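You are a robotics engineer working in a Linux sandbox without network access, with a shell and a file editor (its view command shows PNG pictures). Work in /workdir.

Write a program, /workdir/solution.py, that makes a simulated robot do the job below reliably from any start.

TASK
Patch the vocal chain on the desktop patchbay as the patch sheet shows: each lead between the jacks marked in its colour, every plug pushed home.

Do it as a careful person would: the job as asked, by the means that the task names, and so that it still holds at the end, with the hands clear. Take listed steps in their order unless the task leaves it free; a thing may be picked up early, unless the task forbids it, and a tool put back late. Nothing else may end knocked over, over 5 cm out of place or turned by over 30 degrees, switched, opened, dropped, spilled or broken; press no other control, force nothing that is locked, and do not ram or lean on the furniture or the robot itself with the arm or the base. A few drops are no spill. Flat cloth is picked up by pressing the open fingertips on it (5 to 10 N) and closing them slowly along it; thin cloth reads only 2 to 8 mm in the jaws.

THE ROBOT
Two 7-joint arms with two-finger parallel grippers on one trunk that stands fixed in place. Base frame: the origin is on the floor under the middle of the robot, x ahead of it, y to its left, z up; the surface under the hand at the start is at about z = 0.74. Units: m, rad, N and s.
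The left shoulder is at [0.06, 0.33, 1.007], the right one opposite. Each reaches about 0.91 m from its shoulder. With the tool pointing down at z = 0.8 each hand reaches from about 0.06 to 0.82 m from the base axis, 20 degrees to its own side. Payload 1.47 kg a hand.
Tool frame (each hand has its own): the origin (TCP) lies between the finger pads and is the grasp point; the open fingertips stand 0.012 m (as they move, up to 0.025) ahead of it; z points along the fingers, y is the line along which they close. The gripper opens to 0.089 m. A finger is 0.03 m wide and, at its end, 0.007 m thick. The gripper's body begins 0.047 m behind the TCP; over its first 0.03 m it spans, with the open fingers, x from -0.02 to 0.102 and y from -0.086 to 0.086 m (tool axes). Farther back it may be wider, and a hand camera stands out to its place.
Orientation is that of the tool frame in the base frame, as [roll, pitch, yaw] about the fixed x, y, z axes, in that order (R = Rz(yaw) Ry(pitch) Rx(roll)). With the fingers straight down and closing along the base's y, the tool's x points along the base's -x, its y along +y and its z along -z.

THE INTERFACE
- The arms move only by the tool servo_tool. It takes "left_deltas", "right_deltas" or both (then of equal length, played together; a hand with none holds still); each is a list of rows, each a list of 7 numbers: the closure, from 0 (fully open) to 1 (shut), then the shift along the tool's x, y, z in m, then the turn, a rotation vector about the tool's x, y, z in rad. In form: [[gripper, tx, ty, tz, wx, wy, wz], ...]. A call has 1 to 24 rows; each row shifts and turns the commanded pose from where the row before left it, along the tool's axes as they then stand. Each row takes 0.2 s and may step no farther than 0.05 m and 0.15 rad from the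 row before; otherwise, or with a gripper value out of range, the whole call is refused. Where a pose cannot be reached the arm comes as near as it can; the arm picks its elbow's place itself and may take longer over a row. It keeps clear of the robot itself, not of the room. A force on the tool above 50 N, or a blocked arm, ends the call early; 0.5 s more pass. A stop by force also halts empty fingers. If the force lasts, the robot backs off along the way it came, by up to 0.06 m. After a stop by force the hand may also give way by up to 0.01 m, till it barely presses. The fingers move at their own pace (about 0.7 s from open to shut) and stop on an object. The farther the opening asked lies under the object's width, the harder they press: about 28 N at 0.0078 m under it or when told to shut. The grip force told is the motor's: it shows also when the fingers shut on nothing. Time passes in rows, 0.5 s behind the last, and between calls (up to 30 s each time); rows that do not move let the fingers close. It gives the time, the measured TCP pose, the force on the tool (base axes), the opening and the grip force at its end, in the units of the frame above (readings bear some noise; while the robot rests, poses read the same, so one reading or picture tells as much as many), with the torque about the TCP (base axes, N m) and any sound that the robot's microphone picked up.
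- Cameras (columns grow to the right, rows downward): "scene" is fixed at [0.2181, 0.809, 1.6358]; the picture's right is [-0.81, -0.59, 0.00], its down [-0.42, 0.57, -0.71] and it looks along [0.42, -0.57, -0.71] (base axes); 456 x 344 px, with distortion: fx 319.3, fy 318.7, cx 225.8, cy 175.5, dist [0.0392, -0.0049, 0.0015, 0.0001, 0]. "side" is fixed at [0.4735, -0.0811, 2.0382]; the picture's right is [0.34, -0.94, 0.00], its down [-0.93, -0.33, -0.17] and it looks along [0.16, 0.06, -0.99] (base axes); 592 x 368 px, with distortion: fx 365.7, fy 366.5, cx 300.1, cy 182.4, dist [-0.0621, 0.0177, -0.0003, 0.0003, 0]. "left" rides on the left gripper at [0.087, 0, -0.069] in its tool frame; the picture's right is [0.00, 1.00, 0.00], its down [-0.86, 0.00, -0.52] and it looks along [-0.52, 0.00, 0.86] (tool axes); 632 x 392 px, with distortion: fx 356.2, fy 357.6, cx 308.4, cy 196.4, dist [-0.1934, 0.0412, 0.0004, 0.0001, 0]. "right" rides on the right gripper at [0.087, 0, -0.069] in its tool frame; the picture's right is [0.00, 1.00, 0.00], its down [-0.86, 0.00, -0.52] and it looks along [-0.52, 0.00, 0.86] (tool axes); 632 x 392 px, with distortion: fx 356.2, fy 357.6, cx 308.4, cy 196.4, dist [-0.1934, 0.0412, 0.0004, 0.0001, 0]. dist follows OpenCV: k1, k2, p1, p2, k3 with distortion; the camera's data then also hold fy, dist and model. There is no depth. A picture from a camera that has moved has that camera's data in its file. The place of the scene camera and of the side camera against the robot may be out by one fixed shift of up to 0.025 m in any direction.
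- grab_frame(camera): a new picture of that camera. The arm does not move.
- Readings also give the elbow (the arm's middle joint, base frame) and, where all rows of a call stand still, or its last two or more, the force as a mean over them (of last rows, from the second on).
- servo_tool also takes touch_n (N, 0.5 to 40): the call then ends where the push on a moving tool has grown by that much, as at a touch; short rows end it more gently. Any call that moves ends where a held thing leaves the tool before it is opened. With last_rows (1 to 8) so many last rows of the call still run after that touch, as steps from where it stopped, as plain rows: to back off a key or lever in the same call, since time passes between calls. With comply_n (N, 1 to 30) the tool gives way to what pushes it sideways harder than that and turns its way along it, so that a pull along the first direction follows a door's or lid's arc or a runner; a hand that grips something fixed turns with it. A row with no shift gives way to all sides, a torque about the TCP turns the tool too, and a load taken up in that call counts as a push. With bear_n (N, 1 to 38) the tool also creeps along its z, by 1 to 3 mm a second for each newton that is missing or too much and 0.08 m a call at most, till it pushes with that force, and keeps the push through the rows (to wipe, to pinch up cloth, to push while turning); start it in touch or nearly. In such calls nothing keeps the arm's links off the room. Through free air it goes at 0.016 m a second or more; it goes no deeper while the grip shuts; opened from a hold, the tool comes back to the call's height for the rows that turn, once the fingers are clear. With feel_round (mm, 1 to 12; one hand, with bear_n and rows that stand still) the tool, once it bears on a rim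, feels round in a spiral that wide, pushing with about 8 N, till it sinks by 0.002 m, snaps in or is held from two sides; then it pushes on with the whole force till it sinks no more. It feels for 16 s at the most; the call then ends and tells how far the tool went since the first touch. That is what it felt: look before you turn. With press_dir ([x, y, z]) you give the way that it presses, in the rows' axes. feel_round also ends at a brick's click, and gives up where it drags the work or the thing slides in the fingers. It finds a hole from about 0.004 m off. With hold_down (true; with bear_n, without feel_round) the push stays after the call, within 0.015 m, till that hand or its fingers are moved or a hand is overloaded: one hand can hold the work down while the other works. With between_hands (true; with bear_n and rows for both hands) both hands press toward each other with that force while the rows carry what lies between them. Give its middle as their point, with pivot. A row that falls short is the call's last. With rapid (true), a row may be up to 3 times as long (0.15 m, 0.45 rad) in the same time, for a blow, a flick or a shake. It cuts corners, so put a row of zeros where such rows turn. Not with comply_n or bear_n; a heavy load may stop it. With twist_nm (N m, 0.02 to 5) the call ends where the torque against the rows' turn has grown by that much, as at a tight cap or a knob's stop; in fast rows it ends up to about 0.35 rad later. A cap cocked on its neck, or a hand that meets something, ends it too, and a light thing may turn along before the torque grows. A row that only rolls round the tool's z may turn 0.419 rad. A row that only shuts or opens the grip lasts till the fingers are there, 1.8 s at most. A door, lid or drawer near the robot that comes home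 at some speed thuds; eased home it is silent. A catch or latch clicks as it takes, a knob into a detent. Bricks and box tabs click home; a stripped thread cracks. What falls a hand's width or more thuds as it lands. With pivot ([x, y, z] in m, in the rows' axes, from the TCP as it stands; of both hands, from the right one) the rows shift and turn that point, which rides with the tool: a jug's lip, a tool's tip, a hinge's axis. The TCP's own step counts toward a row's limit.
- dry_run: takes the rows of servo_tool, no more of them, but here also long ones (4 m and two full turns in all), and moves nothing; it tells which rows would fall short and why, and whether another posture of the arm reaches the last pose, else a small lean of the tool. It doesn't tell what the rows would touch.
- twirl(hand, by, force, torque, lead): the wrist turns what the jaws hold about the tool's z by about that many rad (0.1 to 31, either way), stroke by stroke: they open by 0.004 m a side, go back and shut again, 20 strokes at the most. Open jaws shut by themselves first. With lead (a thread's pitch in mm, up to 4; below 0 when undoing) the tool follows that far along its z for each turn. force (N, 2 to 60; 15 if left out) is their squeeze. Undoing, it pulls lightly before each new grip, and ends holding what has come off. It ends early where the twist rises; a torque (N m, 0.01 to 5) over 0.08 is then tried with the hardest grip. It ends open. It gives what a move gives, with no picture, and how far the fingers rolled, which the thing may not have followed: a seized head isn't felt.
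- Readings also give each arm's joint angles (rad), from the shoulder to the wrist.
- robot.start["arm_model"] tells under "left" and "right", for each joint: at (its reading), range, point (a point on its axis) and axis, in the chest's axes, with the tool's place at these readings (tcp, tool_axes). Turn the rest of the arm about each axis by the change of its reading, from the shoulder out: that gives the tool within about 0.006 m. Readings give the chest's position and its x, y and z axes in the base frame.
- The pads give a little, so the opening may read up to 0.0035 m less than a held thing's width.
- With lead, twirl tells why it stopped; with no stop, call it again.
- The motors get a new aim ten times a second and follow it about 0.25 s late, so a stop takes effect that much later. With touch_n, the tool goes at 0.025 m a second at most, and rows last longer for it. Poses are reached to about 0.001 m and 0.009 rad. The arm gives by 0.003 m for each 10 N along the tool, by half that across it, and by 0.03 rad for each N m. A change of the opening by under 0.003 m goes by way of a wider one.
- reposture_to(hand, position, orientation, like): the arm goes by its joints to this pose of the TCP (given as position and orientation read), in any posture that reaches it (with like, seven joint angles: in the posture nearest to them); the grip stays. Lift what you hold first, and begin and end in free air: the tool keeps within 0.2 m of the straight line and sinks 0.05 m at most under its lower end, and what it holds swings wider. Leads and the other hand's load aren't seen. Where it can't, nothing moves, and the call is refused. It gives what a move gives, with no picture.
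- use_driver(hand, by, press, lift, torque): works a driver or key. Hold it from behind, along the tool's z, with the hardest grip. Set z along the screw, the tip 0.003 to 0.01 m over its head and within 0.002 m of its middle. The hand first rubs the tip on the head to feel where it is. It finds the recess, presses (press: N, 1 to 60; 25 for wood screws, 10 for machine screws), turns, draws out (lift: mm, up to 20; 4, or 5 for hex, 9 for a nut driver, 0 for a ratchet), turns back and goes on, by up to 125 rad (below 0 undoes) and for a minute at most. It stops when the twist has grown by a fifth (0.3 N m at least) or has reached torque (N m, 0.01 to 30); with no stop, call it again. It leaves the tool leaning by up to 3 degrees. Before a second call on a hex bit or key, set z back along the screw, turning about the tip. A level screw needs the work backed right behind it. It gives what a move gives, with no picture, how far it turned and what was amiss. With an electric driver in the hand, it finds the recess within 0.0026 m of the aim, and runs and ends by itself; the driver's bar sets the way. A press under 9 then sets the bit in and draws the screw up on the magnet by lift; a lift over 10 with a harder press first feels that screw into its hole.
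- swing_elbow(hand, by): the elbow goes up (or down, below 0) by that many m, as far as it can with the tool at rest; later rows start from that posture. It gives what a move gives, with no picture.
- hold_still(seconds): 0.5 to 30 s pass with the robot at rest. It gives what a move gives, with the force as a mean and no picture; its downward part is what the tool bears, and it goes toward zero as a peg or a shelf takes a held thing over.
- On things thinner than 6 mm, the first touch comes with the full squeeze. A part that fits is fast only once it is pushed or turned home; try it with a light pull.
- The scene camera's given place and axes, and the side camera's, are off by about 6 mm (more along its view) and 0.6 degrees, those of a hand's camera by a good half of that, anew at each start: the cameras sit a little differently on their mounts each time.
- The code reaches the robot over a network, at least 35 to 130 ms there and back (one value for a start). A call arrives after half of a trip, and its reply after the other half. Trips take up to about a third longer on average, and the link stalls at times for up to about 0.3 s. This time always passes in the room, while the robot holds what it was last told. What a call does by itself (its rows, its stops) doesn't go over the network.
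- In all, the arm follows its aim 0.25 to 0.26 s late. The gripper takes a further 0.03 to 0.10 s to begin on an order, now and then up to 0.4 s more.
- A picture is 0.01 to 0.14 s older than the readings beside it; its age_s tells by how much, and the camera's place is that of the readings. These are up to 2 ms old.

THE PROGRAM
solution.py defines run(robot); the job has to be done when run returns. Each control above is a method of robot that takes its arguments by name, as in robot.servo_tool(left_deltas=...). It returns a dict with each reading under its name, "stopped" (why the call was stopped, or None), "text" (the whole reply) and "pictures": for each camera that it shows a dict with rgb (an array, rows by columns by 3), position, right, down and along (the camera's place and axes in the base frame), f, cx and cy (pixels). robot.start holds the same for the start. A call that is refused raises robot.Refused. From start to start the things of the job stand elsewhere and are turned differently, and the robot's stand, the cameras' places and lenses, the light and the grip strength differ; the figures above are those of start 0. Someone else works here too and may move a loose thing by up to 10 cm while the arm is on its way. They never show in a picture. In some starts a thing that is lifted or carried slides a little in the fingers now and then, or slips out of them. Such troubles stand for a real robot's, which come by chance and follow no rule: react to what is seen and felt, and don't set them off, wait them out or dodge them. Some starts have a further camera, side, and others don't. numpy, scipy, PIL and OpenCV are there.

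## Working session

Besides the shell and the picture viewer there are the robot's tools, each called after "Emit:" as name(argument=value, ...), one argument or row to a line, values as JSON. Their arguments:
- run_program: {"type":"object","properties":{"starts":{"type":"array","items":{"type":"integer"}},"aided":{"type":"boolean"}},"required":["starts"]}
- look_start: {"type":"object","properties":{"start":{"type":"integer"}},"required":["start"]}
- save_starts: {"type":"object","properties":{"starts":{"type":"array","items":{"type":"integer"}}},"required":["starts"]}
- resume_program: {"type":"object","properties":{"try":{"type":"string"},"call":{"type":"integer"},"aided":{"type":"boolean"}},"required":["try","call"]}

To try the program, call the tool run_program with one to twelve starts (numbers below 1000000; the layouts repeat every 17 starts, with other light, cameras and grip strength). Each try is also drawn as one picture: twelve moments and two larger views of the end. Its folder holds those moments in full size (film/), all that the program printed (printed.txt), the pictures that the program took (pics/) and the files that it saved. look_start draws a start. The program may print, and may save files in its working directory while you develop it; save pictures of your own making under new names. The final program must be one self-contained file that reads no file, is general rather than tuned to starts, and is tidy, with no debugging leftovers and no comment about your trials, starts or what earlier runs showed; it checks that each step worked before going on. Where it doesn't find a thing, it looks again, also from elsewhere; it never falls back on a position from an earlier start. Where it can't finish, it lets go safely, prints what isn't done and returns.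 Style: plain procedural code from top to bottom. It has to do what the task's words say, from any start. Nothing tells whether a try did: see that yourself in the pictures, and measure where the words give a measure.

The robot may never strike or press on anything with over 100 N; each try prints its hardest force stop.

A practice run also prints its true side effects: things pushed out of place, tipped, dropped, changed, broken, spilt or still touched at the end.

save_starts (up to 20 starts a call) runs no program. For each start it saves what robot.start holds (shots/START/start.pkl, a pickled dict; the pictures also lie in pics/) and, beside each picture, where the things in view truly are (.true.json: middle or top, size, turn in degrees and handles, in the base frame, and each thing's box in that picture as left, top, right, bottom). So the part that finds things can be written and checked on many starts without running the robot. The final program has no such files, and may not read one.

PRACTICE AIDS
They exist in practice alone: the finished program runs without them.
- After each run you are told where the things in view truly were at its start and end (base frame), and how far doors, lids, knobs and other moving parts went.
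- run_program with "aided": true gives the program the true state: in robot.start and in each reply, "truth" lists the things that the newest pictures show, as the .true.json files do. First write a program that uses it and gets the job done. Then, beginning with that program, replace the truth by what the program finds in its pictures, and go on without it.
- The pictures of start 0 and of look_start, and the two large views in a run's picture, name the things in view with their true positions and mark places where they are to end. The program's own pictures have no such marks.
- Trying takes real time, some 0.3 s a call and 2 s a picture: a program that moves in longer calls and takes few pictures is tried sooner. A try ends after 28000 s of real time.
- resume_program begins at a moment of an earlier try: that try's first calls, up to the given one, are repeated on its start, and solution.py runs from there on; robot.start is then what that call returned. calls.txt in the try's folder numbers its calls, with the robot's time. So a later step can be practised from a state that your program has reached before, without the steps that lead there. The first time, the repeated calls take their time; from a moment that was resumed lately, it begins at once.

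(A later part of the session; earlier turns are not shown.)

```bash
cd /workdir && cat src/20_bay.py src/30_sheet.py src/60_survey.py
```

```text
# ---------------------------------------------------------------- the patchbay

def ring_map(view, grid, step):
    """How much each place of the grid looks like a light ring on a dark panel, from 0 to 1."""
    pixels = project(view, grid)
    flat = sample(cv2.GaussianBlur(view['grey'], (0, 0), 0.7), pixels)
    reach = int(0.014 / step) + 1
    x, y = np.mgrid[-reach:reach + 1, -reach:reach + 1] * step
    radius, sector = np.hypot(x, y), np.floor(np.arctan2(y, x) / (np.pi / 4) + 0.5) % 8
    contrast = []
    for k in range(8):
        inner = (sector == k) & (radius > 0.0045) & (radius < RING - 0.0005)
        outer = (sector == k) & (radius > RING + 0.001) & (radius < 0.0135)
        contrast.append(cv2.filter2D(flat, -1, (inner / inner.sum() - outer / outer.sum()).astype(np.float32)))
    score = np.clip(np.sort(contrast, axis=0)[1:5].mean(0) / 0.6, 0, 1)
    return (score * in_picture(view, pixels, 8)).astype(np.float32)


def search_bay(view, centre, reach):
    """Rough pose of the bay that best explains the rings in one picture, and what share of the free jacks show."""
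    step = 0.0015
    grid = plane_grid(centre, (reach + 0.13, reach + 0.13), step, S['panel'])
    rings = cv2.dilate(ring_map(view, grid, step), np.ones((3, 3), np.uint8))
    rings = cv2.GaussianBlur(rings, (0, 0), 0.8)
    border = int(0.125 / step)
    inner = np.array(rings.shape) - 2 * border
    free = [place for jack, place in JACKS.items() if jack not in S['filled']]
    best = (0.0, None)
    for yaw in rad(np.arange(-150, -29, 1.0)):
        shifts = np.round(on_bay(free, np.array([0, 0, 0, yaw]))[:, :2] / step).astype(int) + border
        total = sum(rings[i:i + inner[0], j:j + inner[1]] for i, j in shifts) / len(free)
        i, j = np.unravel_index(np.argmax(total), total.shape)
        if total[i, j] > best[0]:
            best = (total[i, j], np.r_[grid[i + border, j + border], yaw])
    return best


def ring_centre(view, guess):
    """Middle of the ring near guess, from its outer edge; None where too little of it shows."""
    angles = np.linspace(0, 2 * np.pi, 32, endpoint=False)
    spokes = np.column_stack([np.cos(angles), np.sin(angles), 0 * angles])
    bright = np.exp(view['grey'])
    centre = np.array(guess)
    for window in (0.004, 0.002, 0.0015):
        radii = np.linspace(RING - window, RING + window, 17)
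        pixels = project(view, centre + spokes[:, None] * radii[:, None])
        profile = sample(bright, pixels, 1.0)
        fall = -np.gradient(profile, axis=1)
        found = np.interp(peak_offset(fall, fall.argmax(1)), np.arange(17), radii)
        seen = (profile[:, :6].max(1) > 1.35 * profile[:, -4:].mean(1)) & in_picture(view, pixels).all(1)
        use = seen
        for limit in (0.002, 0.001, 0.0006):
            if use.sum() < 14:
                return None
            shift = np.linalg.lstsq(spokes[use, :2], found[use] - RING, rcond=None)[0]
            use = seen & (np.abs(found - RING - spokes[:, :2] @ shift) < limit)
        centre[:2] += shift
    return centre if use.sum() >= 20 else None


def ring_pixels(view, bay):
    """The panel places and the pixels of the rings that show well."""
    centres = {jack: ring_centre(view, on_bay(place, bay)) for jack, place in JACKS.items()}
    seen = [jack for jack in JACKS if centres[jack] is not None]
    if not seen:
        return np.zeros((0, 2)), np.zeros((0, 2))
    return np.array([JACKS[jack] for jack in seen]), project(view, np.array([centres[jack] for jack in seen]))


def fit_bay(view, guess):
    """Pose of the bay from the rings of one picture, with these rings; None if they do not fit."""
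    bay = np.array(guess)
    for _ in range(2):
        places, pixels = ring_pixels(view, bay)
        if len(places) < 3:
            return None
        fit = least_squares(lambda p: (project(view, on_bay(places, np.insert(p, 2, bay[2]))) - pixels).ravel(),
                            np.delete(bay, 2), loss='soft_l1', x_scale=[0.001, 0.001, 0.01])
        bay = np.insert(fit.x, 2, bay[2])
    good = np.linalg.norm(fit.fun.reshape(-1, 2), axis=1) < 4
    return (bay, places[good], pixels[good]) if good.sum() >= 3 else None


def calibrate(sightings, bay):
    """Bay pose and camera mounts that fit all sightings of the rings; returns the misfit in pixels."""
    spread = np.tile([0.003] * 3 + [0.006] * 3, 2)

    def misfit(p):
        mounts = dict(zip(HANDS, p[4:].reshape(2, 6)))
        errors = [project(view, on_bay(places, p[:4]), mounts[view['hand']]) - pixels
                  for view, places, pixels in sightings]
        return np.r_[np.concatenate(errors).ravel() / 0.4, p[4:] / spread, (p[2] - TABLE - BAY_HEIGHT) / 0.004]

    fit = least_squares(misfit, np.r_[bay, np.zeros(12)], loss='soft_l1', x_scale=0.003)
    return fit.x[:4], dict(zip(HANDS, fit.x[4:].reshape(2, 6))), 0.4 * np.sqrt(np.mean(fit.fun[:-13] ** 2))


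# ---------------------------------------------------------------- the patch sheet

def dark_quads(view):
    """Corners, as rays in the camera's axes, of the dark four-sided fields in a picture."""
    value = cv2.GaussianBlur(view['rgb'], (0, 0), 0.8).max(2)
    for level in np.percentile(value, 98) * np.array([0.5, 0.4, 0.6, 0.3]):
        dark = cv2.morphologyEx((value < level).astype(np.uint8), cv2.MORPH_OPEN, np.ones((5, 5), np.uint8))
        for contour in cv2.findContours(dark, cv2.RETR_LIST, cv2.CHAIN_APPROX_NONE)[0]:
            if 4000 < cv2.contourArea(contour) < 90000:
                outline = straighten(view, contour[:, 0])[:, :2].astype(np.float32)
                quad = cv2.approxPolyN(cv2.convexHull(outline), 4).reshape(-1, 2)
                if len(quad) == 4 and cv2.contourArea(outline) > 0.88 * cv2.contourArea(quad):
                    yield np.column_stack([quad, np.ones(4)])


def hue_and_saturation(rgb):
    hsv = cv2.cvtColor(np.asarray(rgb, np.float32).reshape(-1, 1, 3), cv2.COLOR_RGB2HSV)
    return rad(hsv[:, 0, 0]).reshape(np.shape(rgb)[:-1]), hsv[:, 0, 1].reshape(np.shape(rgb)[:-1])


def read_sheet(view):
    """The sheet's pose, the white of its paper and, for each colour, its marks and jacks; None if unreadable."""
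    position, axes = camera_pose(view)
    corners = np.array([[-1, 1, 0], [1, 1, 0], [1, -1, 0], [-1, -1, 0]]) * np.r_[BAY_HALF, 0] * DIAGRAM_SCALE
    for quad in dark_quads(view):
        rays = np.array([unit(axes @ ray) for ray in quad])
        by_height = np.argsort(-rays[:, 2])
        order = sorted(by_height[:2], key=lambda i: -rays[i, 1]) + sorted(by_height[2:], key=lambda i: rays[i, 1])
        _, rotation, shift = cv2.solvePnP(corners, np.ascontiguousarray(quad[order, :2]), np.eye(3), None,
                                          flags=cv2.SOLVEPNP_SQPNP)
        centre, frame = position + axes @ shift.ravel(), axes @ turn(rotation.ravel())

        def colour_at(place, half):
            patch = plane_grid(place, (half, half), half / 3, 0.0) + [half / 6, half / 6, 0]
            return np.median(sample(view['rgb'], project(view, centre + patch @ frame.T)), axis=(0, 1))

        edge = BAY_HALF[0] * DIAGRAM_SCALE + 0.014
        white = np.median([colour_at((x, y), 0.004) for x in (-edge, edge) for y in (-0.05, 0, 0.05)], axis=0)
        marks = {}
        for jack, place in JACKS.items():
            colour = colour_at(place * DIAGRAM_SCALE, 0.004) / np.maximum(white, 1)
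            hue, saturation = hue_and_saturation(colour)
            if saturation > 0.35 and colour.max() > 0.3:
                name = min(HUES, key=lambda n: abs(wrap(hue - rad(HUES[n]))))
                marks.setdefault(name, {})[jack] = colour
        if marks and all(sorted(row for row, _ in jacks) == ['input', 'output'] for jacks in marks.values()):
            return {'centre': centre, 'frame': frame, 'white': white / white.mean(), 'marks': marks}
    return None


# ---------------------------------------------------------------- finding things

def find_bay():
    """Look over the desk until the patchbay shows, and note its rough pose."""
    for x, y, distance in ((0.56, 0.0, 0.38), (0.5, 0.2, 0.42), (0.5, -0.2, 0.42), (0.66, 0.0, 0.45), (0.4, 0.0, 0.38)):
        for hand in sorted(HANDS, key=lambda h: -SIDE[h] * y):
            view = look(hand, (x, y, S['panel']), np.pi, rad(-5), distance)
            score, bay = search_bay(view, (x, y), 0.25) if view else (0, None)
            found = fit_bay(view, bay) if score > 0.5 else None
            if found and len(found[1]) >= len(JACKS) - 1 - 1.5 * len(S['filled']):
                S['bay'] = found[0]
                return
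    raise RuntimeError('the patchbay was not found')


def survey_bay(hand):
    """Sightings of the rings from several sides, each with the bay pose that it gives."""
    sightings = []
    for yaw, tilt, distance in ((-180, -15, 0.27), (-145, 10, 0.28), (-90, 60, 0.3), (-10, 45, 0.27)):
        view = look(hand, S['bay'][:3], rad(yaw) * SIDE[hand], rad(tilt), distance)
        score, bay = search_bay(view, S['bay'], 0.15) if view else (0, None)
        found = fit_bay(view, bay) if score > 0.66 else None
        if found:
            S['bay'] = found[0]
            sightings.append((view, *found))
    return sightings


def find_sheet(hand):
    """Read the sheet with this hand's camera, which also learns the light's white from it."""
    ahead = S['bay'][:3] + [0.26, 0, 0.13]
    for y, tilt, distance in ((0, -45, 0.47), (0.1, -35, 0.5), (-0.1, -35, 0.5), (0, -25, 0.55), (0.25, -40, 0.5),
                              (-0.25, -40, 0.5)):
        view = look(hand, ahead + [0, y, 0], np.pi, rad(tilt), distance)
        sheet = read_sheet(view) if view else None
        if sheet:
            S['sheet'], S['white'][hand] = sheet, sheet['white']
            return {name: sorted(marks) for name, marks in sheet['marks'].items()}
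    raise RuntimeError('the patch sheet could not be read')


def survey():
    """Locate the bay, calibrate both hand cameras on it, and read from the sheet the jacks of each colour."""
    for hand in HANDS:
        park(hand)
    find_bay()
    for _ in range(3):
        sightings, plans = [], []
        for hand in HANDS:
            plans.append(find_sheet(hand))
            sightings += survey_bay(hand)
        unmoved = [(view, places, pixels) for view, bay, places, pixels in sightings
                   if np.linalg.norm(bay[:2] - S['bay'][:2]) < 0.015]
        if plans[0] == plans[1] and all(sum(view['hand'] == hand for view, *_ in unmoved) >= 2 for hand in HANDS):
            bay, mounts, misfit = calibrate(unmoved, S['bay'])
            if misfit < 0.8:
                S['bay'], S['mount'], S['panel'], S['plan'] = bay, mounts, bay[2], plans[0]
                S['colours'] = {name: np.mean(list(marks.values()), 0) for name, marks in S['sheet']['marks'].items()}
                return
    raise RuntimeError('the pictures of the patchbay and the sheet do not agree')


def bay_in_place(view):
    """Whether a picture leaves the bay where it is thought to be; a steep one also refreshes its pose."""
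    found = fit_bay(view, S['bay'])
    count = len(found[1]) if found else 0
    if count < 5:
        score, bay = search_bay(view, S['bay'], 0.15)
        elsewhere = fit_bay(view, bay) if score > 0.4 else None
        if elsewhere and len(elsewhere[1]) >= count + 3:
            return False
    if count >= 5 and unit(camera_pose(view)[0] - S['bay'][:3])[2] > 0.7:
        S['bay'] = found[0]
    corners = [JACKS['output', 1], JACKS['input', 6]]
    return count < 5 or np.linalg.norm(on_bay(corners, found[0]) - on_bay(corners), axis=1).max() < 0.004


def anchors(name):
    """Where a lead is plugged in."""
    return [on_bay(JACKS[jack]) for jack, colour in S['filled'].items() if colour == name]


def loose_plugs(view, name):
    """The plugs of one colour that a picture shows lying about, as (centre, axis)."""
    plugs = []
    for centre, axis, likeness in spot_plugs(view, name):
        surface = S['panel'] if np.all(np.abs(in_bay(centre)[:2]) < BAY_HALF) and centre[2] > S['panel'] else TABLE
        slope = axis[2]

        def prior(c, a):
            gap = lowest_point(c, a) - surface
            return [gap / (0.003 if gap > 0 else 0.0005), (a[2] - slope) / 0.1]

        centre, axis, agree = fit_plug(view, name, centre, axis, prior, False)
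        seated = any(np.linalg.norm(project(view, centre) - project(view, anchor + HOME * UP))
                     < 0.016 * view['f'][0] / np.linalg.norm(centre - view['position']) for anchor in anchors(name))
        if likeness > 0.68 and agree > 0.55 and not seated:
            plugs.append((centre, axis))
    return plugs


def search_plugs(name):
    """Look for the loose plugs of a colour: first where they were last, then all over the desk."""
    places = [(0.6, 0.52), (0.6, -0.52), (0.42, 0.0), (0.42, 0.28), (0.42, -0.28), (0.62, 0.2), (0.62, -0.2), (0.7, 0.0)]
    if name in S['last seen']:
        last = S['last seen'][name][:2]
        places = [tuple(last)] + sorted(places, key=lambda place: np.linalg.norm(place - last))
    places = [place for place in places if all(np.linalg.norm(place - anchor[:2]) < 0.45 for anchor in anchors(name))]
    for turned in (False, True):
        for x, y in places:
            for hand in sorted(HANDS, key=lambda h: abs(pose(h)[0][1] - y)):
                if turned:
                    yaw, tilt = azimuth(hand, (x, y)), rad(50)
                elif abs(y) > 0.35:
                    yaw, tilt = azimuth(hand, (x, y)), rad(31)
                else:
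                    yaw, tilt = rad(-160) * SIDE[hand], rad(10)
                view = look(hand, (x, y, TABLE), yaw, tilt, 0.38) if SIDE[hand] * y > -0.3 else None
                if view:
                    if not bay_in_place(view):
                        raise RuntimeError('the patchbay has moved')
                    for colour in S['colours'].keys() - S['last seen'].keys():
                        for centre, _ in loose_plugs(view, colour):
                            S['last seen'][colour] = centre
                    plugs = loose_plugs(view, name)
                    if plugs:
                        return plugs
                    break
    return []


def inspect_plugs():
    """Look at the plugs in the bay, and note those that stand proud or have come out."""
    unsure, seen_proud = dict(S['filled']), {}
    for hand, yaw in (('left', -175), ('left', -140), ('right', 140), ('right', 175)):
        view = look(hand, S['bay'][:3] + 0.02 * UP, rad(yaw), rad(-15), 0.35) if unsure else None
        if view and not bay_in_place(view):
            raise RuntimeError('the patchbay has moved')
        for jack, name in list(unsure.items()) if view else []:
            likeness, proud = plug_in_jack(view, name, jack)
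            if likeness < 0.25 and ring_centre(view, on_bay(JACKS[jack])) is not None:
                del S['filled'][jack], unsure[jack]
            elif proud is not None and proud > 0.003:
                seen_proud[jack] = proud
            elif proud is not None:
                del unsure[jack]
    S['proud'].update({jack: proud for jack, proud in seen_proud.items() if jack in unsure})
```

```bash
cd /workdir && cat src/40_plug.py; cat dev/tail.py; cat mk.sh; cat tmp/K.sh tmp/L.sh
```

```text
# ---------------------------------------------------------------- plugs in pictures

def colour_images(view, name):
    """Where a picture shows a lead's colour (0 or 1), and how strongly."""
    if name not in view:
        rgb = view['rgb'] / S['white'][view['hand']]
        colour = S['colours'][name]
        hue, saturation = hue_and_saturation(view['soft'] / S['white'][view['hand']])
        own_hue, own_saturation = hue_and_saturation(colour)
        mask = (np.abs(wrap(hue - own_hue)) < rad(22)) & (saturation > own_saturation - 0.27) & (rgb.max(2) > 12)
        strength = rgb @ unit(colour - colour.mean())
        view[name] = mask.astype(np.float32), cv2.GaussianBlur(strength.astype(np.float32), (0, 0), 0.6)
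    return view[name]


def plug_likeness(view, name, centres, axes):
    """How well the colour fills barrel and cone, and spares flanks and pin, for each of many plug poses."""
    parts = [(1.0, np.linspace(-0.014, 0.014, 8), [-0.0055, -0.002, 0.002, 0.0055]),
             (0.4, [-0.019, -0.022, -0.025, -0.028], [-0.001, 0.001]),
             (-0.5, np.linspace(-0.014, 0.014, 4), [-0.0092, 0.0092]),
             (-0.4, [-0.022, -0.026], [-0.0065, 0.0065]),
             (-0.6, [0.022, 0.026, 0.032, 0.04], [-0.003, 0.0, 0.003])]
    weight, along, across = np.array([(w / len(s) / len(t), a, b) for w, s, t in parts for a in s for b in t]).T
    sideways = np.cross(axes, centres - camera_pose(view)[0])
    sideways /= np.linalg.norm(sideways, axis=1, keepdims=True) + 1e-9
    points = centres[:, None] + along[:, None] * axes[:, None] + across[:, None] * sideways[:, None]
    return sample(colour_images(view, name)[0], project(view, points)) @ weight / 1.4


def plug_points(view, centre, axis, spots):
    """Base coordinates of spots that are given as [along the plug, sideways, toward the camera]."""
    sideways = unit(np.cross(axis, centre - camera_pose(view)[0]))
    return centre + spots @ np.array([axis, sideways, np.cross(axis, sideways)])


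def body_outline(slope):
    """Spots on the outline of barrel and cone, each with its outward direction [tipward, sideways].

    The slope is the cosine between the plug's axis and the line of sight."""
    spots = [(s, k * BARREL, 0, 0, k) for s in np.linspace(-0.013, 0.013, 9) for k in (-1, 1)]
    spots += [(s, k * r, 0, 0, k) for s, r in ((-0.021, 0.0039), (-0.024, 0.0034)) for k in (-1, 1)]
    front = (0.001, 0.0025, 0.004, 0.005) if slope > -0.1 else (0.0042, 0.0052)
    for end, offsets in ((1, front), (-1, (0.005, 0.0056))):
        for offset in offsets:
            rise = np.sqrt(0.0066 ** 2 - offset ** 2)
            spots += [(end * BARREL_HALF, k * offset, end * np.sign(slope) * rise, end, k * offset / rise * abs(slope))
                      for k in (-1, 1)]
    return np.array(spots)


def pin_outline(slope):
    spots = [(s, k * PIN, 0, 0, k) for s in (0.03, 0.035, 0.04) for k in (-1, 1)]
    for a in rad([-30, -15, 0, 15, 30]):
        spots.append((TIP - PIN + PIN * np.cos(a) * np.sqrt(1 - slope ** 2), PIN * np.sin(a), PIN * np.cos(a) * slope,
                      np.cos(a), np.sin(a)))
    return np.array(spots)


def contrast(change):
    """Size of a change in log colour, in which a change of tint counts double."""
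    tint = change - change.mean(-1, keepdims=True)
    return np.sqrt(change.mean(-1) ** 2 + 4 * np.sum(tint ** 2, axis=-1))


def outline_edges(view, name, centre, axis, window, pin):
    """The edges next to the outline of a plug's body or pin: spots, edge pixels, normals, and how many were sought."""
    ray = unit(centre + pin * TIP * axis - camera_pose(view)[0])
    spots = (pin_outline if pin else body_outline)(axis @ ray)
    points = plug_points(view, centre, axis, spots[:, :3])
    steps = spots[:, 3:] @ np.array([unit(axis - ray * (axis @ ray)), unit(np.cross(axis, ray))])
    pixels = project(view, points)
    normals = project(view, points + 0.001 * steps / np.linalg.norm(steps, axis=1, keepdims=True)) - pixels
    reach = np.clip(1000 * window * np.linalg.norm(normals, axis=1).mean(), 2.5, 20)
    normals /= np.linalg.norm(normals, axis=1, keepdims=True) + 1e-9
    offsets = np.linspace(-reach, reach, 2 * int(2 * reach) + 1)
    probes = pixels[:, None] + offsets[:, None] * normals[:, None]
    mask, strength = colour_images(view, name)
    if pin:
        edge = 60 * contrast(np.gradient(np.log(sample(view['soft'], probes) + 8), offsets, axis=1))
        allowed = (offsets > -0.5 * reach) | (spots[:, 3:4] > 0)
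    else:
        edge = -np.gradient(sample(strength, probes), offsets, axis=1)
        allowed = sample(mask, probes - 2.0 * normals[:, None]) > 0.5
    index = np.argmax(edge * allowed * np.exp(-0.5 * (offsets / reach) ** 2), axis=1)
    height = (edge * allowed)[np.arange(len(index)), index]
    good = (height > max(0.8, 0.15 * np.percentile(height, 75))) & (index > 0) & (index < len(offsets) - 1)
    good &= in_picture(view, probes).all(1)
    shift = np.interp(peak_offset(edge, index), np.arange(len(offsets)), offsets) + (0 if pin else EDGE_BLEED)
    return spots[good, :3], (pixels + shift[:, None] * normals)[good], normals[good], len(spots)


def fit_plug(view, name, centre, axis, prior, with_pin):
    """Plug pose that fits the edges in a picture and the prior, with the share of edges that agree."""
    agree = 0.0
    for stage, window in enumerate((0.004, 0.003, 0.003, 0.002, 0.0015, 0.001)):
        parts = (False, True) if with_pin and stage > 1 else (False,)
        spots, pixels, normals, sought = zip(*[outline_edges(view, name, centre, axis, window, pin) for pin in parts])
        spots, pixels, normals = np.vstack(spots), np.vstack(pixels), np.vstack(normals)
        if len(spots) < 10:
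            return centre, axis, 0.0
        across = np.linalg.svd(axis[None])[2][1:]

        def misfit(p):
            c, a = centre + p[:3], unit(axis + p[3:5] @ across)
            errors = np.sum((project(view, plug_points(view, c, a, spots)) - pixels) * normals, axis=1) - p[5]
            return np.r_[errors / 0.5, p[5] / 0.15, prior(c, a)]

        fit = least_squares(misfit, np.zeros(6), loss='soft_l1', x_scale=[0.001] * 3 + [0.03] * 2 + [1], ftol=1e-4)
        centre, axis = centre + fit.x[:3], unit(axis + fit.x[3:5] @ across)
        agree = np.sum(np.abs(fit.fun[:len(spots)]) < 2.5) / sum(sought)
    return centre, axis, agree


def lowest_point(centre, axis):
    rim = centre[2] - BARREL_HALF * abs(axis[2]) - BARREL * np.hypot(axis[0], axis[1])
    return min(rim, centre[2] + (TIP - PIN) * axis[2] - PIN)


def on_sheet(view, pixels):
    """Whether pixels show the patch sheet, whose colour swatches look like plugs."""
    position, axes = camera_pose(view)
    sheet = S['sheet']
    start, rays = (position - sheet['centre']) @ sheet['frame'], straighten(view, pixels) @ axes.T @ sheet['frame']
    hit = start - rays * (start[2] / np.minimum(rays[:, 2:], -1e-6))
    return (np.abs(hit[:, 0]) < PAPER_HALF) & (hit[:, 1] > PAPER_BOTTOM + 0.005) & (hit[:, 1] < PAPER_TOP)


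def spot_plugs(view, name):
    """The loose plugs of one colour in a picture, best first, as (centre, axis, likeness)."""
    position, axes = camera_pose(view)
    depth = cv2.distanceTransform(cv2.medianBlur(colour_images(view, name)[0].astype(np.uint8), 3), cv2.DIST_L2, 5)
    rows, cols = np.nonzero((depth >= 2.5) & (depth >= cv2.dilate(depth, np.ones((5, 5), np.uint8))))
    if not len(rows):
        return []
    pixels = np.column_stack([cols, rows])
    rays = straighten(view, pixels) @ axes.T
    rays[:, 2] = np.minimum(rays[:, 2], -1e-3)
    low, high = (position + rays * ((z + BARREL - position[2]) / rays[:, 2:]) for z in (TABLE + 0.002, S['panel']))
    over_bay = np.all(np.abs(in_bay(high)[:, :2]) < BAY_HALF + 0.005, axis=1)
    points = np.where(over_bay[:, None], high, low)
    radius = depth[rows, cols] * ((points - position) @ axes[:, 2]) / view['f'][0]
    likely = (radius > 0.0045) & (radius < 0.013) & ~on_sheet(view, pixels) & (np.linalg.norm(points - position, axis=1) < 0.8)
    yaws, pitches, shifts = (m.ravel() for m in np.meshgrid(rad(np.arange(0, 360, 6)), rad([0, 30, 55]),
                                                            np.linspace(-0.012, 0.012, 9)))
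    trial_axes = np.column_stack([np.cos(yaws) * np.cos(pitches), np.sin(yaws) * np.cos(pitches), -np.sin(pitches)])
    found, tried = [], []
    for i in sorted(np.flatnonzero(likely), key=lambda i: abs(radius[i] - BARREL))[:60]:
        if any(np.linalg.norm(points[i] - other) < 0.008 for other in tried):
            continue
        tried.append(points[i])
        lift = np.maximum(0, (TIP - PIN) * np.sin(pitches) + PIN - BARREL)
        centres = points[i] + (lift / rays[i, 2])[:, None] * rays[i] + shifts[:, None] * trial_axes
        score = plug_likeness(view, name, centres, trial_axes) - 0.08 * pitches
        best = np.argmax(score)
        if score[best] > 0.55:
            found.append((centres[best], trial_axes[best], score[best]))
    found.sort(key=lambda plug: -plug[2])
    return [plug for k, plug in enumerate(found)
            if all(np.linalg.norm(project(view, plug[0]) - project(view, other[0]))
                   > 0.013 * view['f'][0] / np.linalg.norm(plug[0] - position) for other in found[:k])]


def plug_between_fingers(view, name):
    """Centre and axis, in tool axes, of a plug that lies on the table in the jaws; None if it does not show there."""
    origin, frame = view['tool']
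    x, z, angle = (m.ravel() for m in np.meshgrid(np.arange(-0.03, 0.031, 0.002), np.arange(-0.006, 0.043, 0.003),
                                                  rad(np.arange(-30, 121, 10))))
    centres = origin + np.column_stack([x, 0 * x, z]) @ frame.T
    axes = np.column_stack([np.sin(angle), 0 * x, np.cos(angle)]) @ frame.T
    score = plug_likeness(view, name, centres, axes) - 10 * np.abs(centres[:, 2] - BARREL - TABLE) - 0.2 * np.abs(axes[:, 2])

    def prior(centre, axis):
        return [(centre - origin) @ frame[:, 1] / 0.002, axis @ frame[:, 1] / 0.1,
                (lowest_point(centre, axis) - TABLE) / 0.0003, axis[2] / 0.15]

    centre, axis, agree = fit_plug(view, name, centres[np.argmax(score)], axes[np.argmax(score)], prior, True)
    if agree < 0.55 or plug_likeness(view, name, centre[None], axis[None])[0] < 0.55:
        return None
    return (centre - origin) @ frame, axis @ frame


def plug_after_sliding(view, name, held, with_pin):
    """The pose in the jaws of a plug that points down, sought round the pose it had; None if it does not show."""
    origin, frame = view['tool']
    along, across, swing = (m.reshape(-1, 1) for m in np.meshgrid(
        np.linspace(-0.008, 0.008, 41), np.linspace(-0.003, 0.003, 5), rad(np.linspace(-20, 20, 81))))
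    front = unit(np.cross([0, 1, 0], held[1]))
    centres, axes = held[0] + along * held[1] + across * front, np.cos(swing) * held[1] + np.sin(swing) * front
    fronts, side = np.cos(swing) * front - np.sin(swing) * held[1], np.cross(held[1], front)
    shades, fan = np.log(view['soft'] + 8), rad(np.linspace(-1, 1, 9))[:, None]

    def pixels(points):
        return project(view, origin + points @ frame.T)

    def step_over_rim(image, at, full):
        rim = pixels((centres + at * axes)[:, None] + BARREL * (np.sin(45 * fan) * side + np.cos(45 * fan) * fronts[:, None]))
        return np.tanh((sample(image, rim + [0, 1.2]) - sample(image, rim - [0, 1.2])) / full).mean(1)

    # The barrel's rear rim catches the light, its colour ends at the front rim, and the pin is of one shade.
    scores = [step_over_rim(shades.mean(2), -0.0155, 0.9),
              step_over_rim(colour_images(view, name)[1] / (view['soft'].mean(2) + 8), 0.0151, 0.4)]
    if with_pin:
        ball = (centres + (TIP - PIN) * axes)[:, None]
        own = sample(shades, pixels(ball - np.linspace(0, 0.008, 5)[:, None] * axes[:, None])).mean(1, keepdims=True)
        radius = np.linalg.norm(pixels(ball + PIN * side) - pixels(ball), axis=2, keepdims=True)
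        arc = np.hstack([np.sin(45 * fan), -np.cos(45 * fan)])
        inside, outside = (np.tanh(contrast(sample(shades, pixels(ball) + (radius + k) * arc) - own) / 0.3).mean(1)
                           for k in (-1.6, 1.0))
        scores.append(1.5 * (outside - inside))
    best = np.argmax(np.sum(scores, axis=0) - np.sum(np.hstack([along / 0.015, across / 0.005, swing / 0.7]) ** 2, axis=1))
    if min(score[best] for score in scores) < 0.15:
        return None
    moved = np.linalg.norm(centres[best] - held[0] + (TIP if with_pin else 0.01) * (axes[best] - held[1]))
    return (centres[best], axes[best]) if moved > 0.002 else held


def plug_in_jack(view, name, jack):
    """How much a picture looks like a plug in this jack, and how far that stands proud (None if it is unclear)."""
    place = on_bay(JACKS[jack]) + HOME * UP
    centres = place + np.linspace(-0.002, 0.024, 14)[:, None] * UP
    likeness = plug_likeness(view, name, centres, np.tile(-UP, (len(centres), 1)))
    centre, _, agree = fit_plug(view, name, centres[np.argmax(likeness)], -UP,
                                lambda c, a: [*(c - place)[:2] / 0.0005, *a[:2] / 0.02], False)
    return likeness.max(), centre[2] - place[2] if likeness.max() > 0.6 and agree > 0.5 else None


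# ---- development only
PATIENCE = 1250
import traceback as _tb, time as _time
_log = open('log.txt', 'w')
_depth = [0]
def _fmt(x):
    if isinstance(x, np.ndarray): return '[' + ' '.join('%.4g' % round(v, 4) for v in x.ravel()[:9]) + ']'
    if isinstance(x, (float, np.floating)): return '%.4g' % x
    if isinstance(x, dict): return 'view' if 'rgb' in x else '{' + ','.join(map(str, list(x)[:6])) + '}'
    if isinstance(x, (list, tuple)): return '(' + ', '.join(_fmt(v) for v in x[:6]) + ')'
    return str(x)
def _say(*a):
    print('%6.1f #%d' % (S['reading']['t'], _count[0]), '  ' * _depth[0], *a, file=_log, flush=True)
_count = [0]
def _wrap(n):
    f = globals()[n]
    def g(*a, **k):
        _say('>', n, _fmt(a)); _depth[0] += 1; t0 = _time.process_time()
        try: r = f(*a, **k)
        except Exception as e:
            _depth[0] -= 1; _say('!', n, repr(e)); raise
        _depth[0] -= 1
        if r is not None: _say('<', n, _fmt(r), 'cpu %.1f' % (_time.process_time() - t0))
        return r
    globals()[n] = g
def _quiet(n):
    f = globals()[n]
    def g(*a, **k):
        r = f(*a, **k); _say('=', n, _fmt([x for x in a if not isinstance(x, dict)]), '->', _fmt(r)); return r
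    globals()[n] = g
_call = call
def call(control, **a):
    _count[0] += 1
    try: r = _call(control, **a)
    except Exception as e:
        _say('REFUSED', control, str(e)[:150]); raise
    h = a.get('hand') or ('left' if 'left_deltas' in a else 'right' if 'right_deltas' in a else None)
    if h:
        R = S['reading']
        _say('.', control[:5], h[0], len(a.get(h + '_deltas', [])), {k: v for k, v in a.items() if k in ('touch_n', 'bear_n')} or '', _fmt(pose(h)[0]), _fmt(np.degrees(yaw_and_tilt(h)).round()), 'F', R[h + '_ft_force'], 'w', R[h + '_grip_width'], 'q', _fmt(np.round(R[h + '_joint angles'], 1)), r or '', R['text'].split('\n')[-1][:200] if 'bear_n' in a else '')
    return r
def _grab(c):
    _count[0] += 1
    r = S['robot'].grab_frame(camera=c)
    T = ['%s %s %d/%d' % (t['name'][0], _fmt(np.array(t['centre'])), t['yaw'], t['tilt']) for t in r.get('truth', []) if ('plug' in t['name'] and t['name'].split()[0] == S.get('dev name')) or 'bay' in t['name']]
    o, R = as_view(c, r['pictures'][c])['tool']
    near = [(np.array(t['centre']) - o) @ R for t in r.get('truth', []) if 'plug' in t['name'] and np.linalg.norm(t['centre'] - o) < 0.045]
    _say('pic', c, ' | '.join(T), *(['intool'] + [_fmt(n) for n in near] if near else []))
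    S.setdefault('dev truth', {})[_count[0]] = r.get('truth', [])
    S.setdefault('dev state', {})[_count[0]] = {k: __import__('copy').deepcopy(S[k]) for k in ('bay', 'filled', 'last seen', 'laid out', 'opening', 'holding', 'panel', 'proud', 'presses') if k in S}
    return r['pictures'][c]
def picture(hand): return as_view(hand, _grab(hand))
for _n in 'survey find_bay find_sheet survey_bay search_plugs straddle lay_out plan_take take insert enter press_home let_go advance unplug approach move_plug put_back inspect_plugs'.split() + globals().get('_EXTRA', []):
    if _n in globals(): _wrap(_n)
for _n in 'calibrate bay_in_place best_order loose_plugs plug_between_fingers plug_after_sliding plug_in_jack'.split():
    if _n in globals(): _quiet(_n)
_patch = patch
def patch(name, *a):
    S['dev name'] = name
    return _patch(name, *a)
_run = run
def run(robot):
    try: _run(robot)
    except Exception:
        print(_tb.format_exc()[-900:])
    import pickle
    pickle.dump({k: v for k, v in S.items() if k not in ('robot', 'reading')}, open('state.pkl', 'wb'))
def restore(robot, path, n=None):
    import pickle
    S.update(pickle.load(open(path, 'rb'))); S.update(robot=robot, reading=robot.start)
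    if n: S.update(S['dev state'][max(k for k in S['dev state'] if k <= n)]); _count[0] = n
    call('hold_still', seconds=0.5)
#!/bin/bash
cd /workdir; if [ "$1" = final ]; then cat src/[0-9]*.py > solution.py; else cat src/[0-9]*.py dev/tail.py $1 > solution.py; fi; python -m py_compile solution.py
#!/bin/bash
grep -E "^ *[0-9.]+ #[0-9]+ +(> advance|! advance|< plan_take|> lay_out|> unplug|= plug_between|< enter|> move_plug)" /workdir/runs/$1/log.txt | sed -e 's/RuntimeError//' -e 's/lay_out (\([a-z]*\),.*/lay_out \1/' -e 's/ cpu.*//' -e 's/  */ /g' | cut -c1-150
#!/bin/bash
# L.sh run from to
awk -v a=$2 -v b=$3 '{n=substr($2,2)+0; if (n>=a && n<=b) print}' /workdir/runs/$1/log.txt | sed -e 's/the force on the tool changed by as much as was asked.*/TOUCH/' -e 's/ | d \[.*\] -[0-9]*\/0//' | cut -c1-${4:-210}
```

```bash
cd /workdir && tmp/K.sh 017_start6 | head -30; echo; tmp/K.sh 017_start12 | tail -22; echo; tmp/K.sh 017_start8 | head -50
```

```text
 65.2 #50 > advance (purple, (input, 6), False)
 75.4 #59 > lay_out purple
 111.1 #78 > advance (purple, (input, 6), False)
 121.0 #83 < plan_take (right, False, None)
 134.6 #95 = plug_between_fingers (purple) -> ([-0.0087 0.0002 0.0245], [0.4322 -0.002 0.9018])
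 135.9 #97 = plug_between_fingers (purple) -> ([-0.0085 0.0002 0.0242], [0.4282 -0.0059 0.9036])
 150.4 #105 < enter 0.01814
 171.6 #118 ! advance ('the purple plug did not go home')
 180.8 #124 > advance (purple, (input, 6), False)
 209.1 #141 ! advance ('the purple plug did not go home')
 218.2 #147 > advance (purple, (input, 6), False)
 218.2 #147 > unplug ((input, 6))
 253.6 #165 > advance (purple, (input, 6), False)
 258.1 #169 < plan_take (right, False, None)
 273.1 #181 = plug_between_fingers (purple) -> ([-0.0088 -0.0008 0.0242], [0.4576 -0.0041 0.8891])
 274.3 #183 = plug_between_fingers (purple) -> ([-0.0079 0.0002 0.0229], [0.452 0.0134 0.8919])
 290.1 #193 < enter 0.0192
 305.9 #203 > advance (purple, (output, 4), False)
 309.7 #207 < plan_take (left, False, ([0.4 -0.1628 0.747], -1.833))
 324.8 #218 > move_plug (left, purple, [0.4236 -0.1239 0.7476], -2.322, [0.4 -0.1628 0.747], -1.833)
 334.8 #225 = plug_between_fingers (purple) -> None
 336.7 #227 = plug_between_fingers (purple) -> ([-0.0118 0.0002 0.0171], [0.4857 0.0128 0.874])
 352.8 #237 < enter 0.0185
 370.7 #249 > advance (green, (input, 4), False)
 376.1 #253 > lay_out green
 408.0 #270 > advance (green, (input, 4), False)
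 421.9 #277 < plan_take (left, False, None)
 440.1 #291 = plug_between_fingers (green) -> ([-0.0065 -0.0004 0.0243], [0.4413 -0.0005 0.8973])
 441.5 #293 = plug_between_fingers (green) -> ([-0.0064 0.0002 0.0245], [0.4481 0.0025 0.894])
 455.4 #301 < enter 0.0177

 483.6 #325 < enter 0.01807
 500.8 #336 > advance (yellow, (output, 3), False)
 506.0 #341 < plan_take (right, False, ([0.38 0.0397 0.747], 1.833))
 515.2 #349 > move_plug (right, yellow, [0.4087 -0.0358 0.7572], -2.864, [0.38 0.0397 0.747], 1.833)
 526.9 #357 = plug_between_fingers (yellow) -> ([-0.0007 -0.0008 0.0109], [0.0329 -0.1652 0.9857])
 528.6 #359 = plug_between_fingers (yellow) -> ([-0.009 -0.0001 0.0165], [0.3531 -0.0096 0.9355])
 544.4 #369 < enter 0.01632
 562.1 #381 > advance (red, (input, 3), False)
 566.6 #385 > lay_out red
 600.8 #403 > advance (red, (input, 3), False)
 611.1 #408 < plan_take (left, False, None)
 625.7 #420 = plug_between_fingers (red) -> ([-0.0074 0.0006 0.0242], [0.4352 -0.0013 0.9003])
 626.9 #422 = plug_between_fingers (red) -> ([-0.0075 0 0.0239], [0.4386 0.0024 0.8987])
 643.4 #432 < enter 0.01797
 661.5 #444 > advance (red, (output, 1), False)
 665.4 #448 < plan_take (left, False, ([0.36 0.0078 0.747], -2.094))
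 674.1 #455 > move_plug (left, red, [0.363 0.0876 0.7497], 2.951, [0.36 0.0078 0.747], -2.094)
 686.5 #463 = plug_between_fingers (red) -> ([-0.0072 0.0014 0.0221], [0.3672 0.2573 0.8938])
 688.4 #465 = plug_between_fingers (red) -> ([-0.0068 0.0001 0.0217], [0.3615 0.0035 0.9323])
 705.6 #475 < enter 0.01561
 725.6 #489 ! advance ('the red plug did not go home')
 728.3 #492 > advance (red, (output, 1), False)

 65.6 #50 > advance (purple, (input, 6), False)
 75.7 #59 > lay_out purple
 107.6 #77 > advance (purple, (input, 6), False)
 117.8 #82 < plan_take (right, False, None)
 131.6 #94 = plug_between_fingers (purple) -> ([-0.0066 -0.0001 0.0242], [0.4283 0.0017 0.9036])
 132.8 #96 = plug_between_fingers (purple) -> ([-0.0066 0.0002 0.0238], [0.4363 0.0049 0.8998])
 147.4 #105 < enter 0.01695
 165.6 #118 > advance (purple, (output, 4), False)
 169.4 #122 < plan_take (left, False, ([0.46 -0.2305 0.747], -1.833))
 185.1 #132 > move_plug (left, purple, [0.5059 -0.1315 0.7477], 3.141, [0.46 -0.2305 0.747], -1.833)
 196.9 #140 = plug_between_fingers (purple) -> ([-0.0101 0.0013 0.0214], [0.465 0.2616 0.8457])
 198.1 #142 = plug_between_fingers (purple) -> ([-0.0102 0.0004 0.0211], [0.4776 0.0285 0.8781])
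 212.8 #151 < enter 0.01728
 234.8 #163 > advance (green, (input, 4), False)
 239.6 #167 > lay_out green
 269.9 #183 > advance (green, (input, 4), False)
 282.1 #190 < plan_take (left, False, None)
 300.2 #202 = plug_between_fingers (green) -> ([-0.0066 0.0008 0.0233], [0.4364 0.006 0.8997])
 301.4 #204 = plug_between_fingers (green) -> ([-0.0071 0.0004 0.0233], [0.4396 0.0066 0.8982])
 316.8 #214 < enter 0.01826
 332.6 #224 > advance (green, (output, 2), False)
 335.7 #227 < plan_take (left, False, ([0.42 -0.0097 0.747], -1.833))
 344.7 #235 > move_plug (left, green, [0.4356 0.087 0.7552], 2.844, [0.42 -0.0097 0.747], -1.833)
 356.1 #243 = plug_between_fingers (green) -> ([-0.0005 0.0013 0.0122], [0.1127 0.1775 0.9776])
 357.7 #245 = plug_between_fingers (green) -> ([-0.0084 0.0004 0.0202], [0.3853 0.0063 0.9227])
 382.7 #261 < enter 0.01888
 400.6 #274 > advance (yellow, (input, 2), False)
 404.5 #278 > lay_out yellow
 437.5 #295 > advance (yellow, (input, 2), False)
 450.4 #302 < plan_take (right, False, None)
 469.7 #316 = plug_between_fingers (yellow) -> ([-0.007 0 0.0229], [0.4279 -0.0003 0.9038])
 470.8 #318 = plug_between_fingers (yellow) -> ([-0.0072 0.0003 0.0231], [0.4308 -0.0065 0.9024])
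 485.1 #326 < enter 0.018
 502.2 #337 > advance (yellow, (output, 3), False)
 506.2 #341 < plan_take (right, False, ([0.4 0.0741 0.747], 2.094))
 514.2 #347 > move_plug (right, yellow, [0.4185 0.0161 0.754], -2.728, [0.4 0.0741 0.747], 2.094)
 526.1 #355 = plug_between_fingers (yellow) -> None
 527.2 #357 = plug_between_fingers (yellow) -> ([-0.0029 -0.0007 0.0307], [0.4114 -0.0795 0.9079])
 528.4 #358 ! advance ('the yellow plug sits badly in the fingers')
 537.6 #365 > advance (yellow, (output, 3), False)
 540.5 #368 < plan_take (right, False, ([0.42 0.1261 0.747], 1.833))
 556.2 #379 > move_plug (right, yellow, [0.3935 0.0863 0.7501], 2.821, [0.42 0.1261 0.747], 1.833)
 568.0 #387 = plug_between_fingers (yellow) -> None
 569.2 #389 = plug_between_fingers (yellow) -> ([-0.0028 -0.0003 0.0292], [0.3724 -0.0501 0.9267])
 570.4 #390 ! advance ('the yellow plug sits badly in the fingers')
 579.6 #397 > advance (yellow, (output, 3), False)
 582.4 #400 < plan_take (right, False, ([0.38 0.1643 0.747], 2.094))
 595.9 #410 > move_plug (right, yellow, [0.4173 0.1449 0.7525], 2.407, [0.38 0.1643 0.747], 2.094)
 606.0 #418 = plug_between_fingers (yellow) -> ([-0.0114 -0 0.0179], [0.473 -0.1725 0.864])
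 607.0 #420 = plug_between_fingers (yellow) -> None
```

```bash
cd /workdir && tmp/L.sh 017_start6 98 146 260
```

```text
 141.2 #98      . servo r 21  [0.4285 -0.061 0.916] [179 -25] F [0.0, 0.1, -1.0] w 0.0138 q [-0.2 -0.3 0.9 2.5 -0.2 0.5 -2.3]  
 141.2 #99      pic right p [0.447 -0.061 0.888] -83/1 | p [0.369 -0.159 0.748] 40/82 intool [-0.0051 -0.0003 0.0329]
 141.2 #99      = bay_in_place () -> True
 141.2 #99      = plug_after_sliding (purple, ([-0.0085 0.0002 0.0242], [0.4282 -0.0059 0.9036]), True) -> ([-0.0085 0.0002 0.0242], [0.4282 -0.0059 0.9036])
 144.3 #100      . servo r 8  [0.5145 -0.0632 0.8751] [179 -25] F [-0.4, -0.6, 1.4] w 0.0138 q [-0.3 0.2 0.9 2.3 -0.9 0.5 -1.8]  
 144.3 #101      pic right p [0.534 -0.063 0.847] -83/1 | p [0.375 -0.161 0.748] 110/82 intool [-0.0055 -0.0001 0.0335]
 144.3 #101      = bay_in_place () -> True
 144.3 #101      = plug_after_sliding (purple, ([-0.0085 0.0002 0.0242], [0.4282 -0.0059 0.9036]), False) -> ([-0.0085 0.0002 0.0242], [0.4282 -0.0059 0.9036])
 144.3 #101      > enter (right, purple, (input, 6), ([-0.0085 0.0002 0.0242], [0.4282 -0.0059 0.9036]), -3.152)
 145.3 #102        . servo r 1  [0.5117 -0.062 0.8615] [180 -26] F [-0.9, 0.6, 0.0] w 0.0138 q [-0.3 0.3 0.9 2.3 -1 0.5 -1.8]  
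 148.7 #103        . servo r 14 {'touch_n': 9} [0.5117 -0.0623 0.8476] [179 -25] F [1.0, -1.8, 2.4] w 0.0138 q [-0.3 0.3 0.9 2.3 -1 0.5 -1.7]  
 150.4 #104        . servo r 6 {'touch_n': 12} [0.5116 -0.0617 0.8396] [179 -26] F [-2.9, -4.2, 9.3] w 0.0138 q [-0.2 0.3 0.8 2.2 -1.1 0.5 -1.7]  
 150.4 #105        pic right p [0.531 -0.062 0.812] -84/2 | p [0.376 -0.163 0.748] 111/82 intool [-0.0056 -0.0002 0.0333]
 150.4 #105        = plug_after_sliding (purple, ([-0.0085 0.0002 0.0242], [0.4282 -0.0059 0.9036]), False) -> ([-0.0085 0.0002 0.0242], [0.4282 -0.0059 0.9036])
 150.4 #105      < enter 0.01814 cpu 0.1
 152.4 #106      . servo r 1  [0.5112 -0.0618 0.8395] [179 -26] F [-0.2, -0.5, 0.5] w 0.025 q [-0.2 0.3 0.8 2.3 -1.1 0.5 -1.7]  
 153.8 #107      . servo r 4  [0.5234 -0.0621 0.8649] [180 -10] F [-0.2, 0.7, 0.9] w 0.025 q [-0.4 0.4 1 2.1 -0.6 0.8 -2.1]  
 153.8 #107    > press_home (right, (input, 6))
 154.6 #108      . servo r 1  [0.5232 -0.0631 0.8679] [180 -10] F [0.1, -0.7, -0.2] w 0.025 q [-0.4 0.4 1 2.1 -0.6 0.8 -2.1]  
 155.3 #109      . servo r 1  [0.5238 -0.0635 0.8672] [180 -10] F [0.5, -0.1, -0.1] w 0.025 q [-0.4 0.4 1 2.1 -0.6 0.8 -2.1]  
 156.1 #110      . servo r 1  [0.5213 -0.0623 0.8681] [180 -10] F [0.3, -0.6, 0.2] w 0.025 q [-0.4 0.4 1 2.1 -0.6 0.8 -2.1]  
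 157.1 #111      . servo r 1  [0.5214 -0.0622 0.8681] [180 -10] F [-0.8, -0.4, -0.3] w 0.0097 q [-0.4 0.4 1 2.1 -0.6 0.8 -2.1]  
 159.8 #112      . servo r 21 {'touch_n': 4} [0.5213 -0.0619 0.8616] [180 -10] F [1.2, -0.1, 0.3] w 0.0097 q [-0.4 0.4 1 2.1 -0.7 0.8 -2.1] stopped in row 11 (right hand): TOUCH
 160.8 #113      . servo r 1  [0.5212 -0.0621 0.8617] [180 -10] F [-0.1, -0.5, 0.3] w 0.0082 q [-0.4 0.4 1 2.1 -0.7 0.8 -2.1]  
 163.0 #114      . servo r 8 {'bear_n': 24} [0.5216 -0.0616 0.8532] [180 -11] F [-3.7, -2.5, 21.4] w 0.0082 q [-0.3 0.4 1 2.1 -0.7 0.8 -2.1]  chest axes: [[1.0, 0.0, 0.0005], [0.0, 1.0, 0.0], [-0.0005, 0.0, 1.0]]
 165.2 #115      . servo r 8 {'bear_n': 31} [0.5206 -0.061 0.8518] [180 -12] F [-2.7, -0.8, 30.4] w 0.0082 q [-0.3 0.4 0.9 2.1 -0.7 0.7 -2.1]  chest axes: [[1.0, 0.0, 0.0006], [0.0, 1.0, -0.0001], [-0.0006, 0.0001, 1.0]]
 167.2 #116      . servo r 1  [0.52 -0.0615 0.8527] [180 -12] F [0.2, -0.4, 0.4] w 0.025 q [-0.3 0.4 0.9 2.1 -0.7 0.7 -2.1]  
 170.0 #117      . servo r 11  [0.3695 -0.0662 0.9471] [180 -23] F [-0.5, -0.1, 0.7] w 0.025 q [-0 -0.6 0.8 2.6 0.2 0.7 -2.5]  
 171.6 #118      . servo r 1  [0.3698 -0.0616 0.9623] [180 -25] F [-0.1, -0.1, -0.2] w 0.025 q [-0 -0.6 0.8 2.6 0.2 0.7 -2.5]  
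 171.6 #118    ! press_home RuntimeError('the purple plug did not go home')
 171.6 #118  ! advance RuntimeError('the purple plug did not go home')
 171.6 #118  > let_go ()
 171.6 #118  > find_bay ()
 174.7 #119    . repos r 0  [0.4202 -0.5486 1.08] [30 0] F [0.5, 0.1, 0.1] w 0.025 q [-0.5 -0.2 -0 1.9 -0 1.4 -1.1]  
 176.4 #120    . servo r 2  [0.4196 -0.5512 1.079] [30 -0] F [-0.2, 0.5, -0.4] w 0.025 q [-0.5 -0.2 -0 1.9 -0 1.4 -1.1]  
 178.8 #121    . repos l 0  [0.4285 -0.0001 1.039] [-180 -5] F [-0.1, 1.0, 0.2] w 0.0889 q [0.6 0 0.2 1.8 -0.1 1.2 -2.4]  
 179.8 #122    . servo l 2  [0.4287 -0.0005 1.04] [-180 -5] F [0.6, 0.4, 0.6] w 0.0889 q [0.6 -0 0.2 1.8 -0.1 1.2 -2.4]  
 180.8 #124    pic left p [0.53 -0.062 0.803] -84/1 | p [0.377 -0.163 0.748] 112/82
 180.8 #124  > advance (purple, (input, 6), False)
 180.8 #124    > approach ((input, 6))
 184.1 #125      . repos l 0  [0.4207 0.55 1.08] [-30 -0] F [0.7, -0.3, 0.2] w 0.0889 q [-0.5 -0.2 -0 1.9 -0 1.4 -1.1]  
 185.8 #126      . servo l 2  [0.4206 0.55 1.08] [-30 -0] F [0.1, 0.0, 0.6] w 0.0889 q [-0.5 -0.2 -0 1.9 -0 1.4 -1.1]  
 188.0 #127      . repos r 0  [0.3728 -0.0599 0.9696] [179 -25] F [0.2, -0.4, 0.5] w 0.025 q [0.7 -0.4 0.1 2.5 -0.4 0.7 -2]  
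 189.0 #128      . servo r 2  [0.374 -0.0606 0.9695] [179 -25] F [-0.3, -0.3, -0.7] w 0.025 q [0.7 -0.4 0.1 2.5 -0.4 0.7 -2]  
 189.0 #129      pic right p [0.53 -0.062 0.803] -84/1 | p [0.377 -0.163 0.748] 112/82
 189.0 #129      = bay_in_place () -> True
 192.7 #130      . servo r 14  [0.5234 -0.0608 0.8615] [179 -10] F [0.4, -0.4, -0.4] w 0.025 q [0.6 0.3 0 2.1 -0.2 0.7 -2.5]  
 192.7 #130    < approach right cpu 0.1
 192.7 #130    > press_home (right, (input, 6))
 193.4 #131      . servo r 1  [0.5239 -0.0626 0.8584] [179 -10] F [-0.3, 0.2, -0.7] w 0.025 q [0.6 0.3 -0 2.1 -0.2 0.6 -2.5]  
 194.2 #132      . servo r 1  [0.5231 -0.0634 0.8571] [179 -10] F [0.3, 0.4, 0.5] w 0.025 q [0.5 0.3 0 2.1 -0.1 0.6 -2.5]  
 195.0 #133      . servo r 1  [0.5232 -0.0614 0.8573] [180 -10] F [-0.6, 0.3, -0.4] w 0.025 q [0.6 0.3 0 2.1 -0.2 0.6 -2.5]  
 196.0 #134      . servo r 1  [0.5233 -0.0614 0.8572] [180 -10] F [0.0, -0.7, 0.0] w 0.0083 q [0.6 0.3 0 2.1 -0.2 0.6 -2.5]  
 198.2 #135      . servo r 10 {'touch_n': 4} [0.5229 -0.0619 0.8538] [179 -10] F [-0.6, 0.1, 0.5] w 0.0083 q [0.6 0.3 0 2.1 -0.2 0.6 -2.5] stopped in row 8 (right hand): TOUCH
 199.4 #136      . servo r 1  [0.5228 -0.062 0.8538] [180 -10] F [0.1, 0.0, 0.3] w 0.0083 q [0.6 0.3 0 2.1 -0.2 0.6 -2.5]  
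 201.5 #137      . servo r 8 {'bear_n': 24} [0.5235 -0.0615 0.8532] [179 -11] F [-1.8, -1.8, 24.3] w 0.0083 q [0.6 0.3 -0 2.1 -0.2 0.6 -2.4]  chest axes: [[1.0, 0.0, 0.0005], [0.0, 1.0, 0.0], [-0.0005, 0.0, 1.0]]
 203.7 #138      . servo r 8 {'bear_n': 31} [0.5224 -0.061 0.8521] [179 -12] F [-3.2, -1.3, 30.9] w 0.0083 q [0.6 0.3 -0 2.1 -0.2 0.6 -2.4]  chest axes: [[1.0, 0.0, 0.0006], [0.0, 1.0, 0.0], [-0.0006, 0.0, 1.0]]
 205.5 #139      . servo r 1  [0.5215 -0.0617 0.8528] [179 -12] F [-0.5, -0.5, -0.4] w 0.0252 q [0.6 0.3 -0 2.1 -0.2 0.6 -2.4]  
 208.3 #140      . servo r 11  [0.3678 -0.0641 0.9437] [180 -23] F [-0.2, -0.1, 0.4] w 0.0252 q [0.7 -0.4 0.1 2.6 -0.4 0.7 -2]  
 209.1 #141      . servo r 1  [0.3729 -0.0615 0.9619] [179 -25] F [0.1, 0.0, -0.7] w 0.0252 q [0.7 -0.4 0.1 2.5 -0.4 0.7 -2]  
 209.1 #141    ! press_home RuntimeError('the purple plug did not go home')
 209.1 #141  ! advance RuntimeError('the purple plug did not go home')
 209.1 #141  > let_go ()
 209.1 #141  > find_bay ()
 211.5 #142    . repos r 0  [0.4197 -0.5504 1.08] [30 -0] F [0.0, 0.1, -0.5] w 0.0252 q [-0.5 -0.2 -0 1.9 -0 1.4 -1.1]  
 212.4 #143    . servo r 2  [0.4202 -0.5493 1.08] [30 0] F [0.0, -0.6, 0.8] w 0.0252 q [-0.5 -0.2 -0 1.9 0 1.4 -1.1]  
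 215.4 #144    . repos l 0  [0.429 0.0011 1.039] [-180 -5] F [-1.0, -1.1, 0.3] w 0.0889 q [0.6 -0 0.2 1.9 -0.1 1.2 -2.4]  
 217.2 #145    . servo l 2  [0.4279 -0.0017 1.04] [-180 -5] F [0.2, -0.4, 0.2] w 0.0889 q [0.6 0 0.2 1.8 -0.1 1.2 -2.4]  
```

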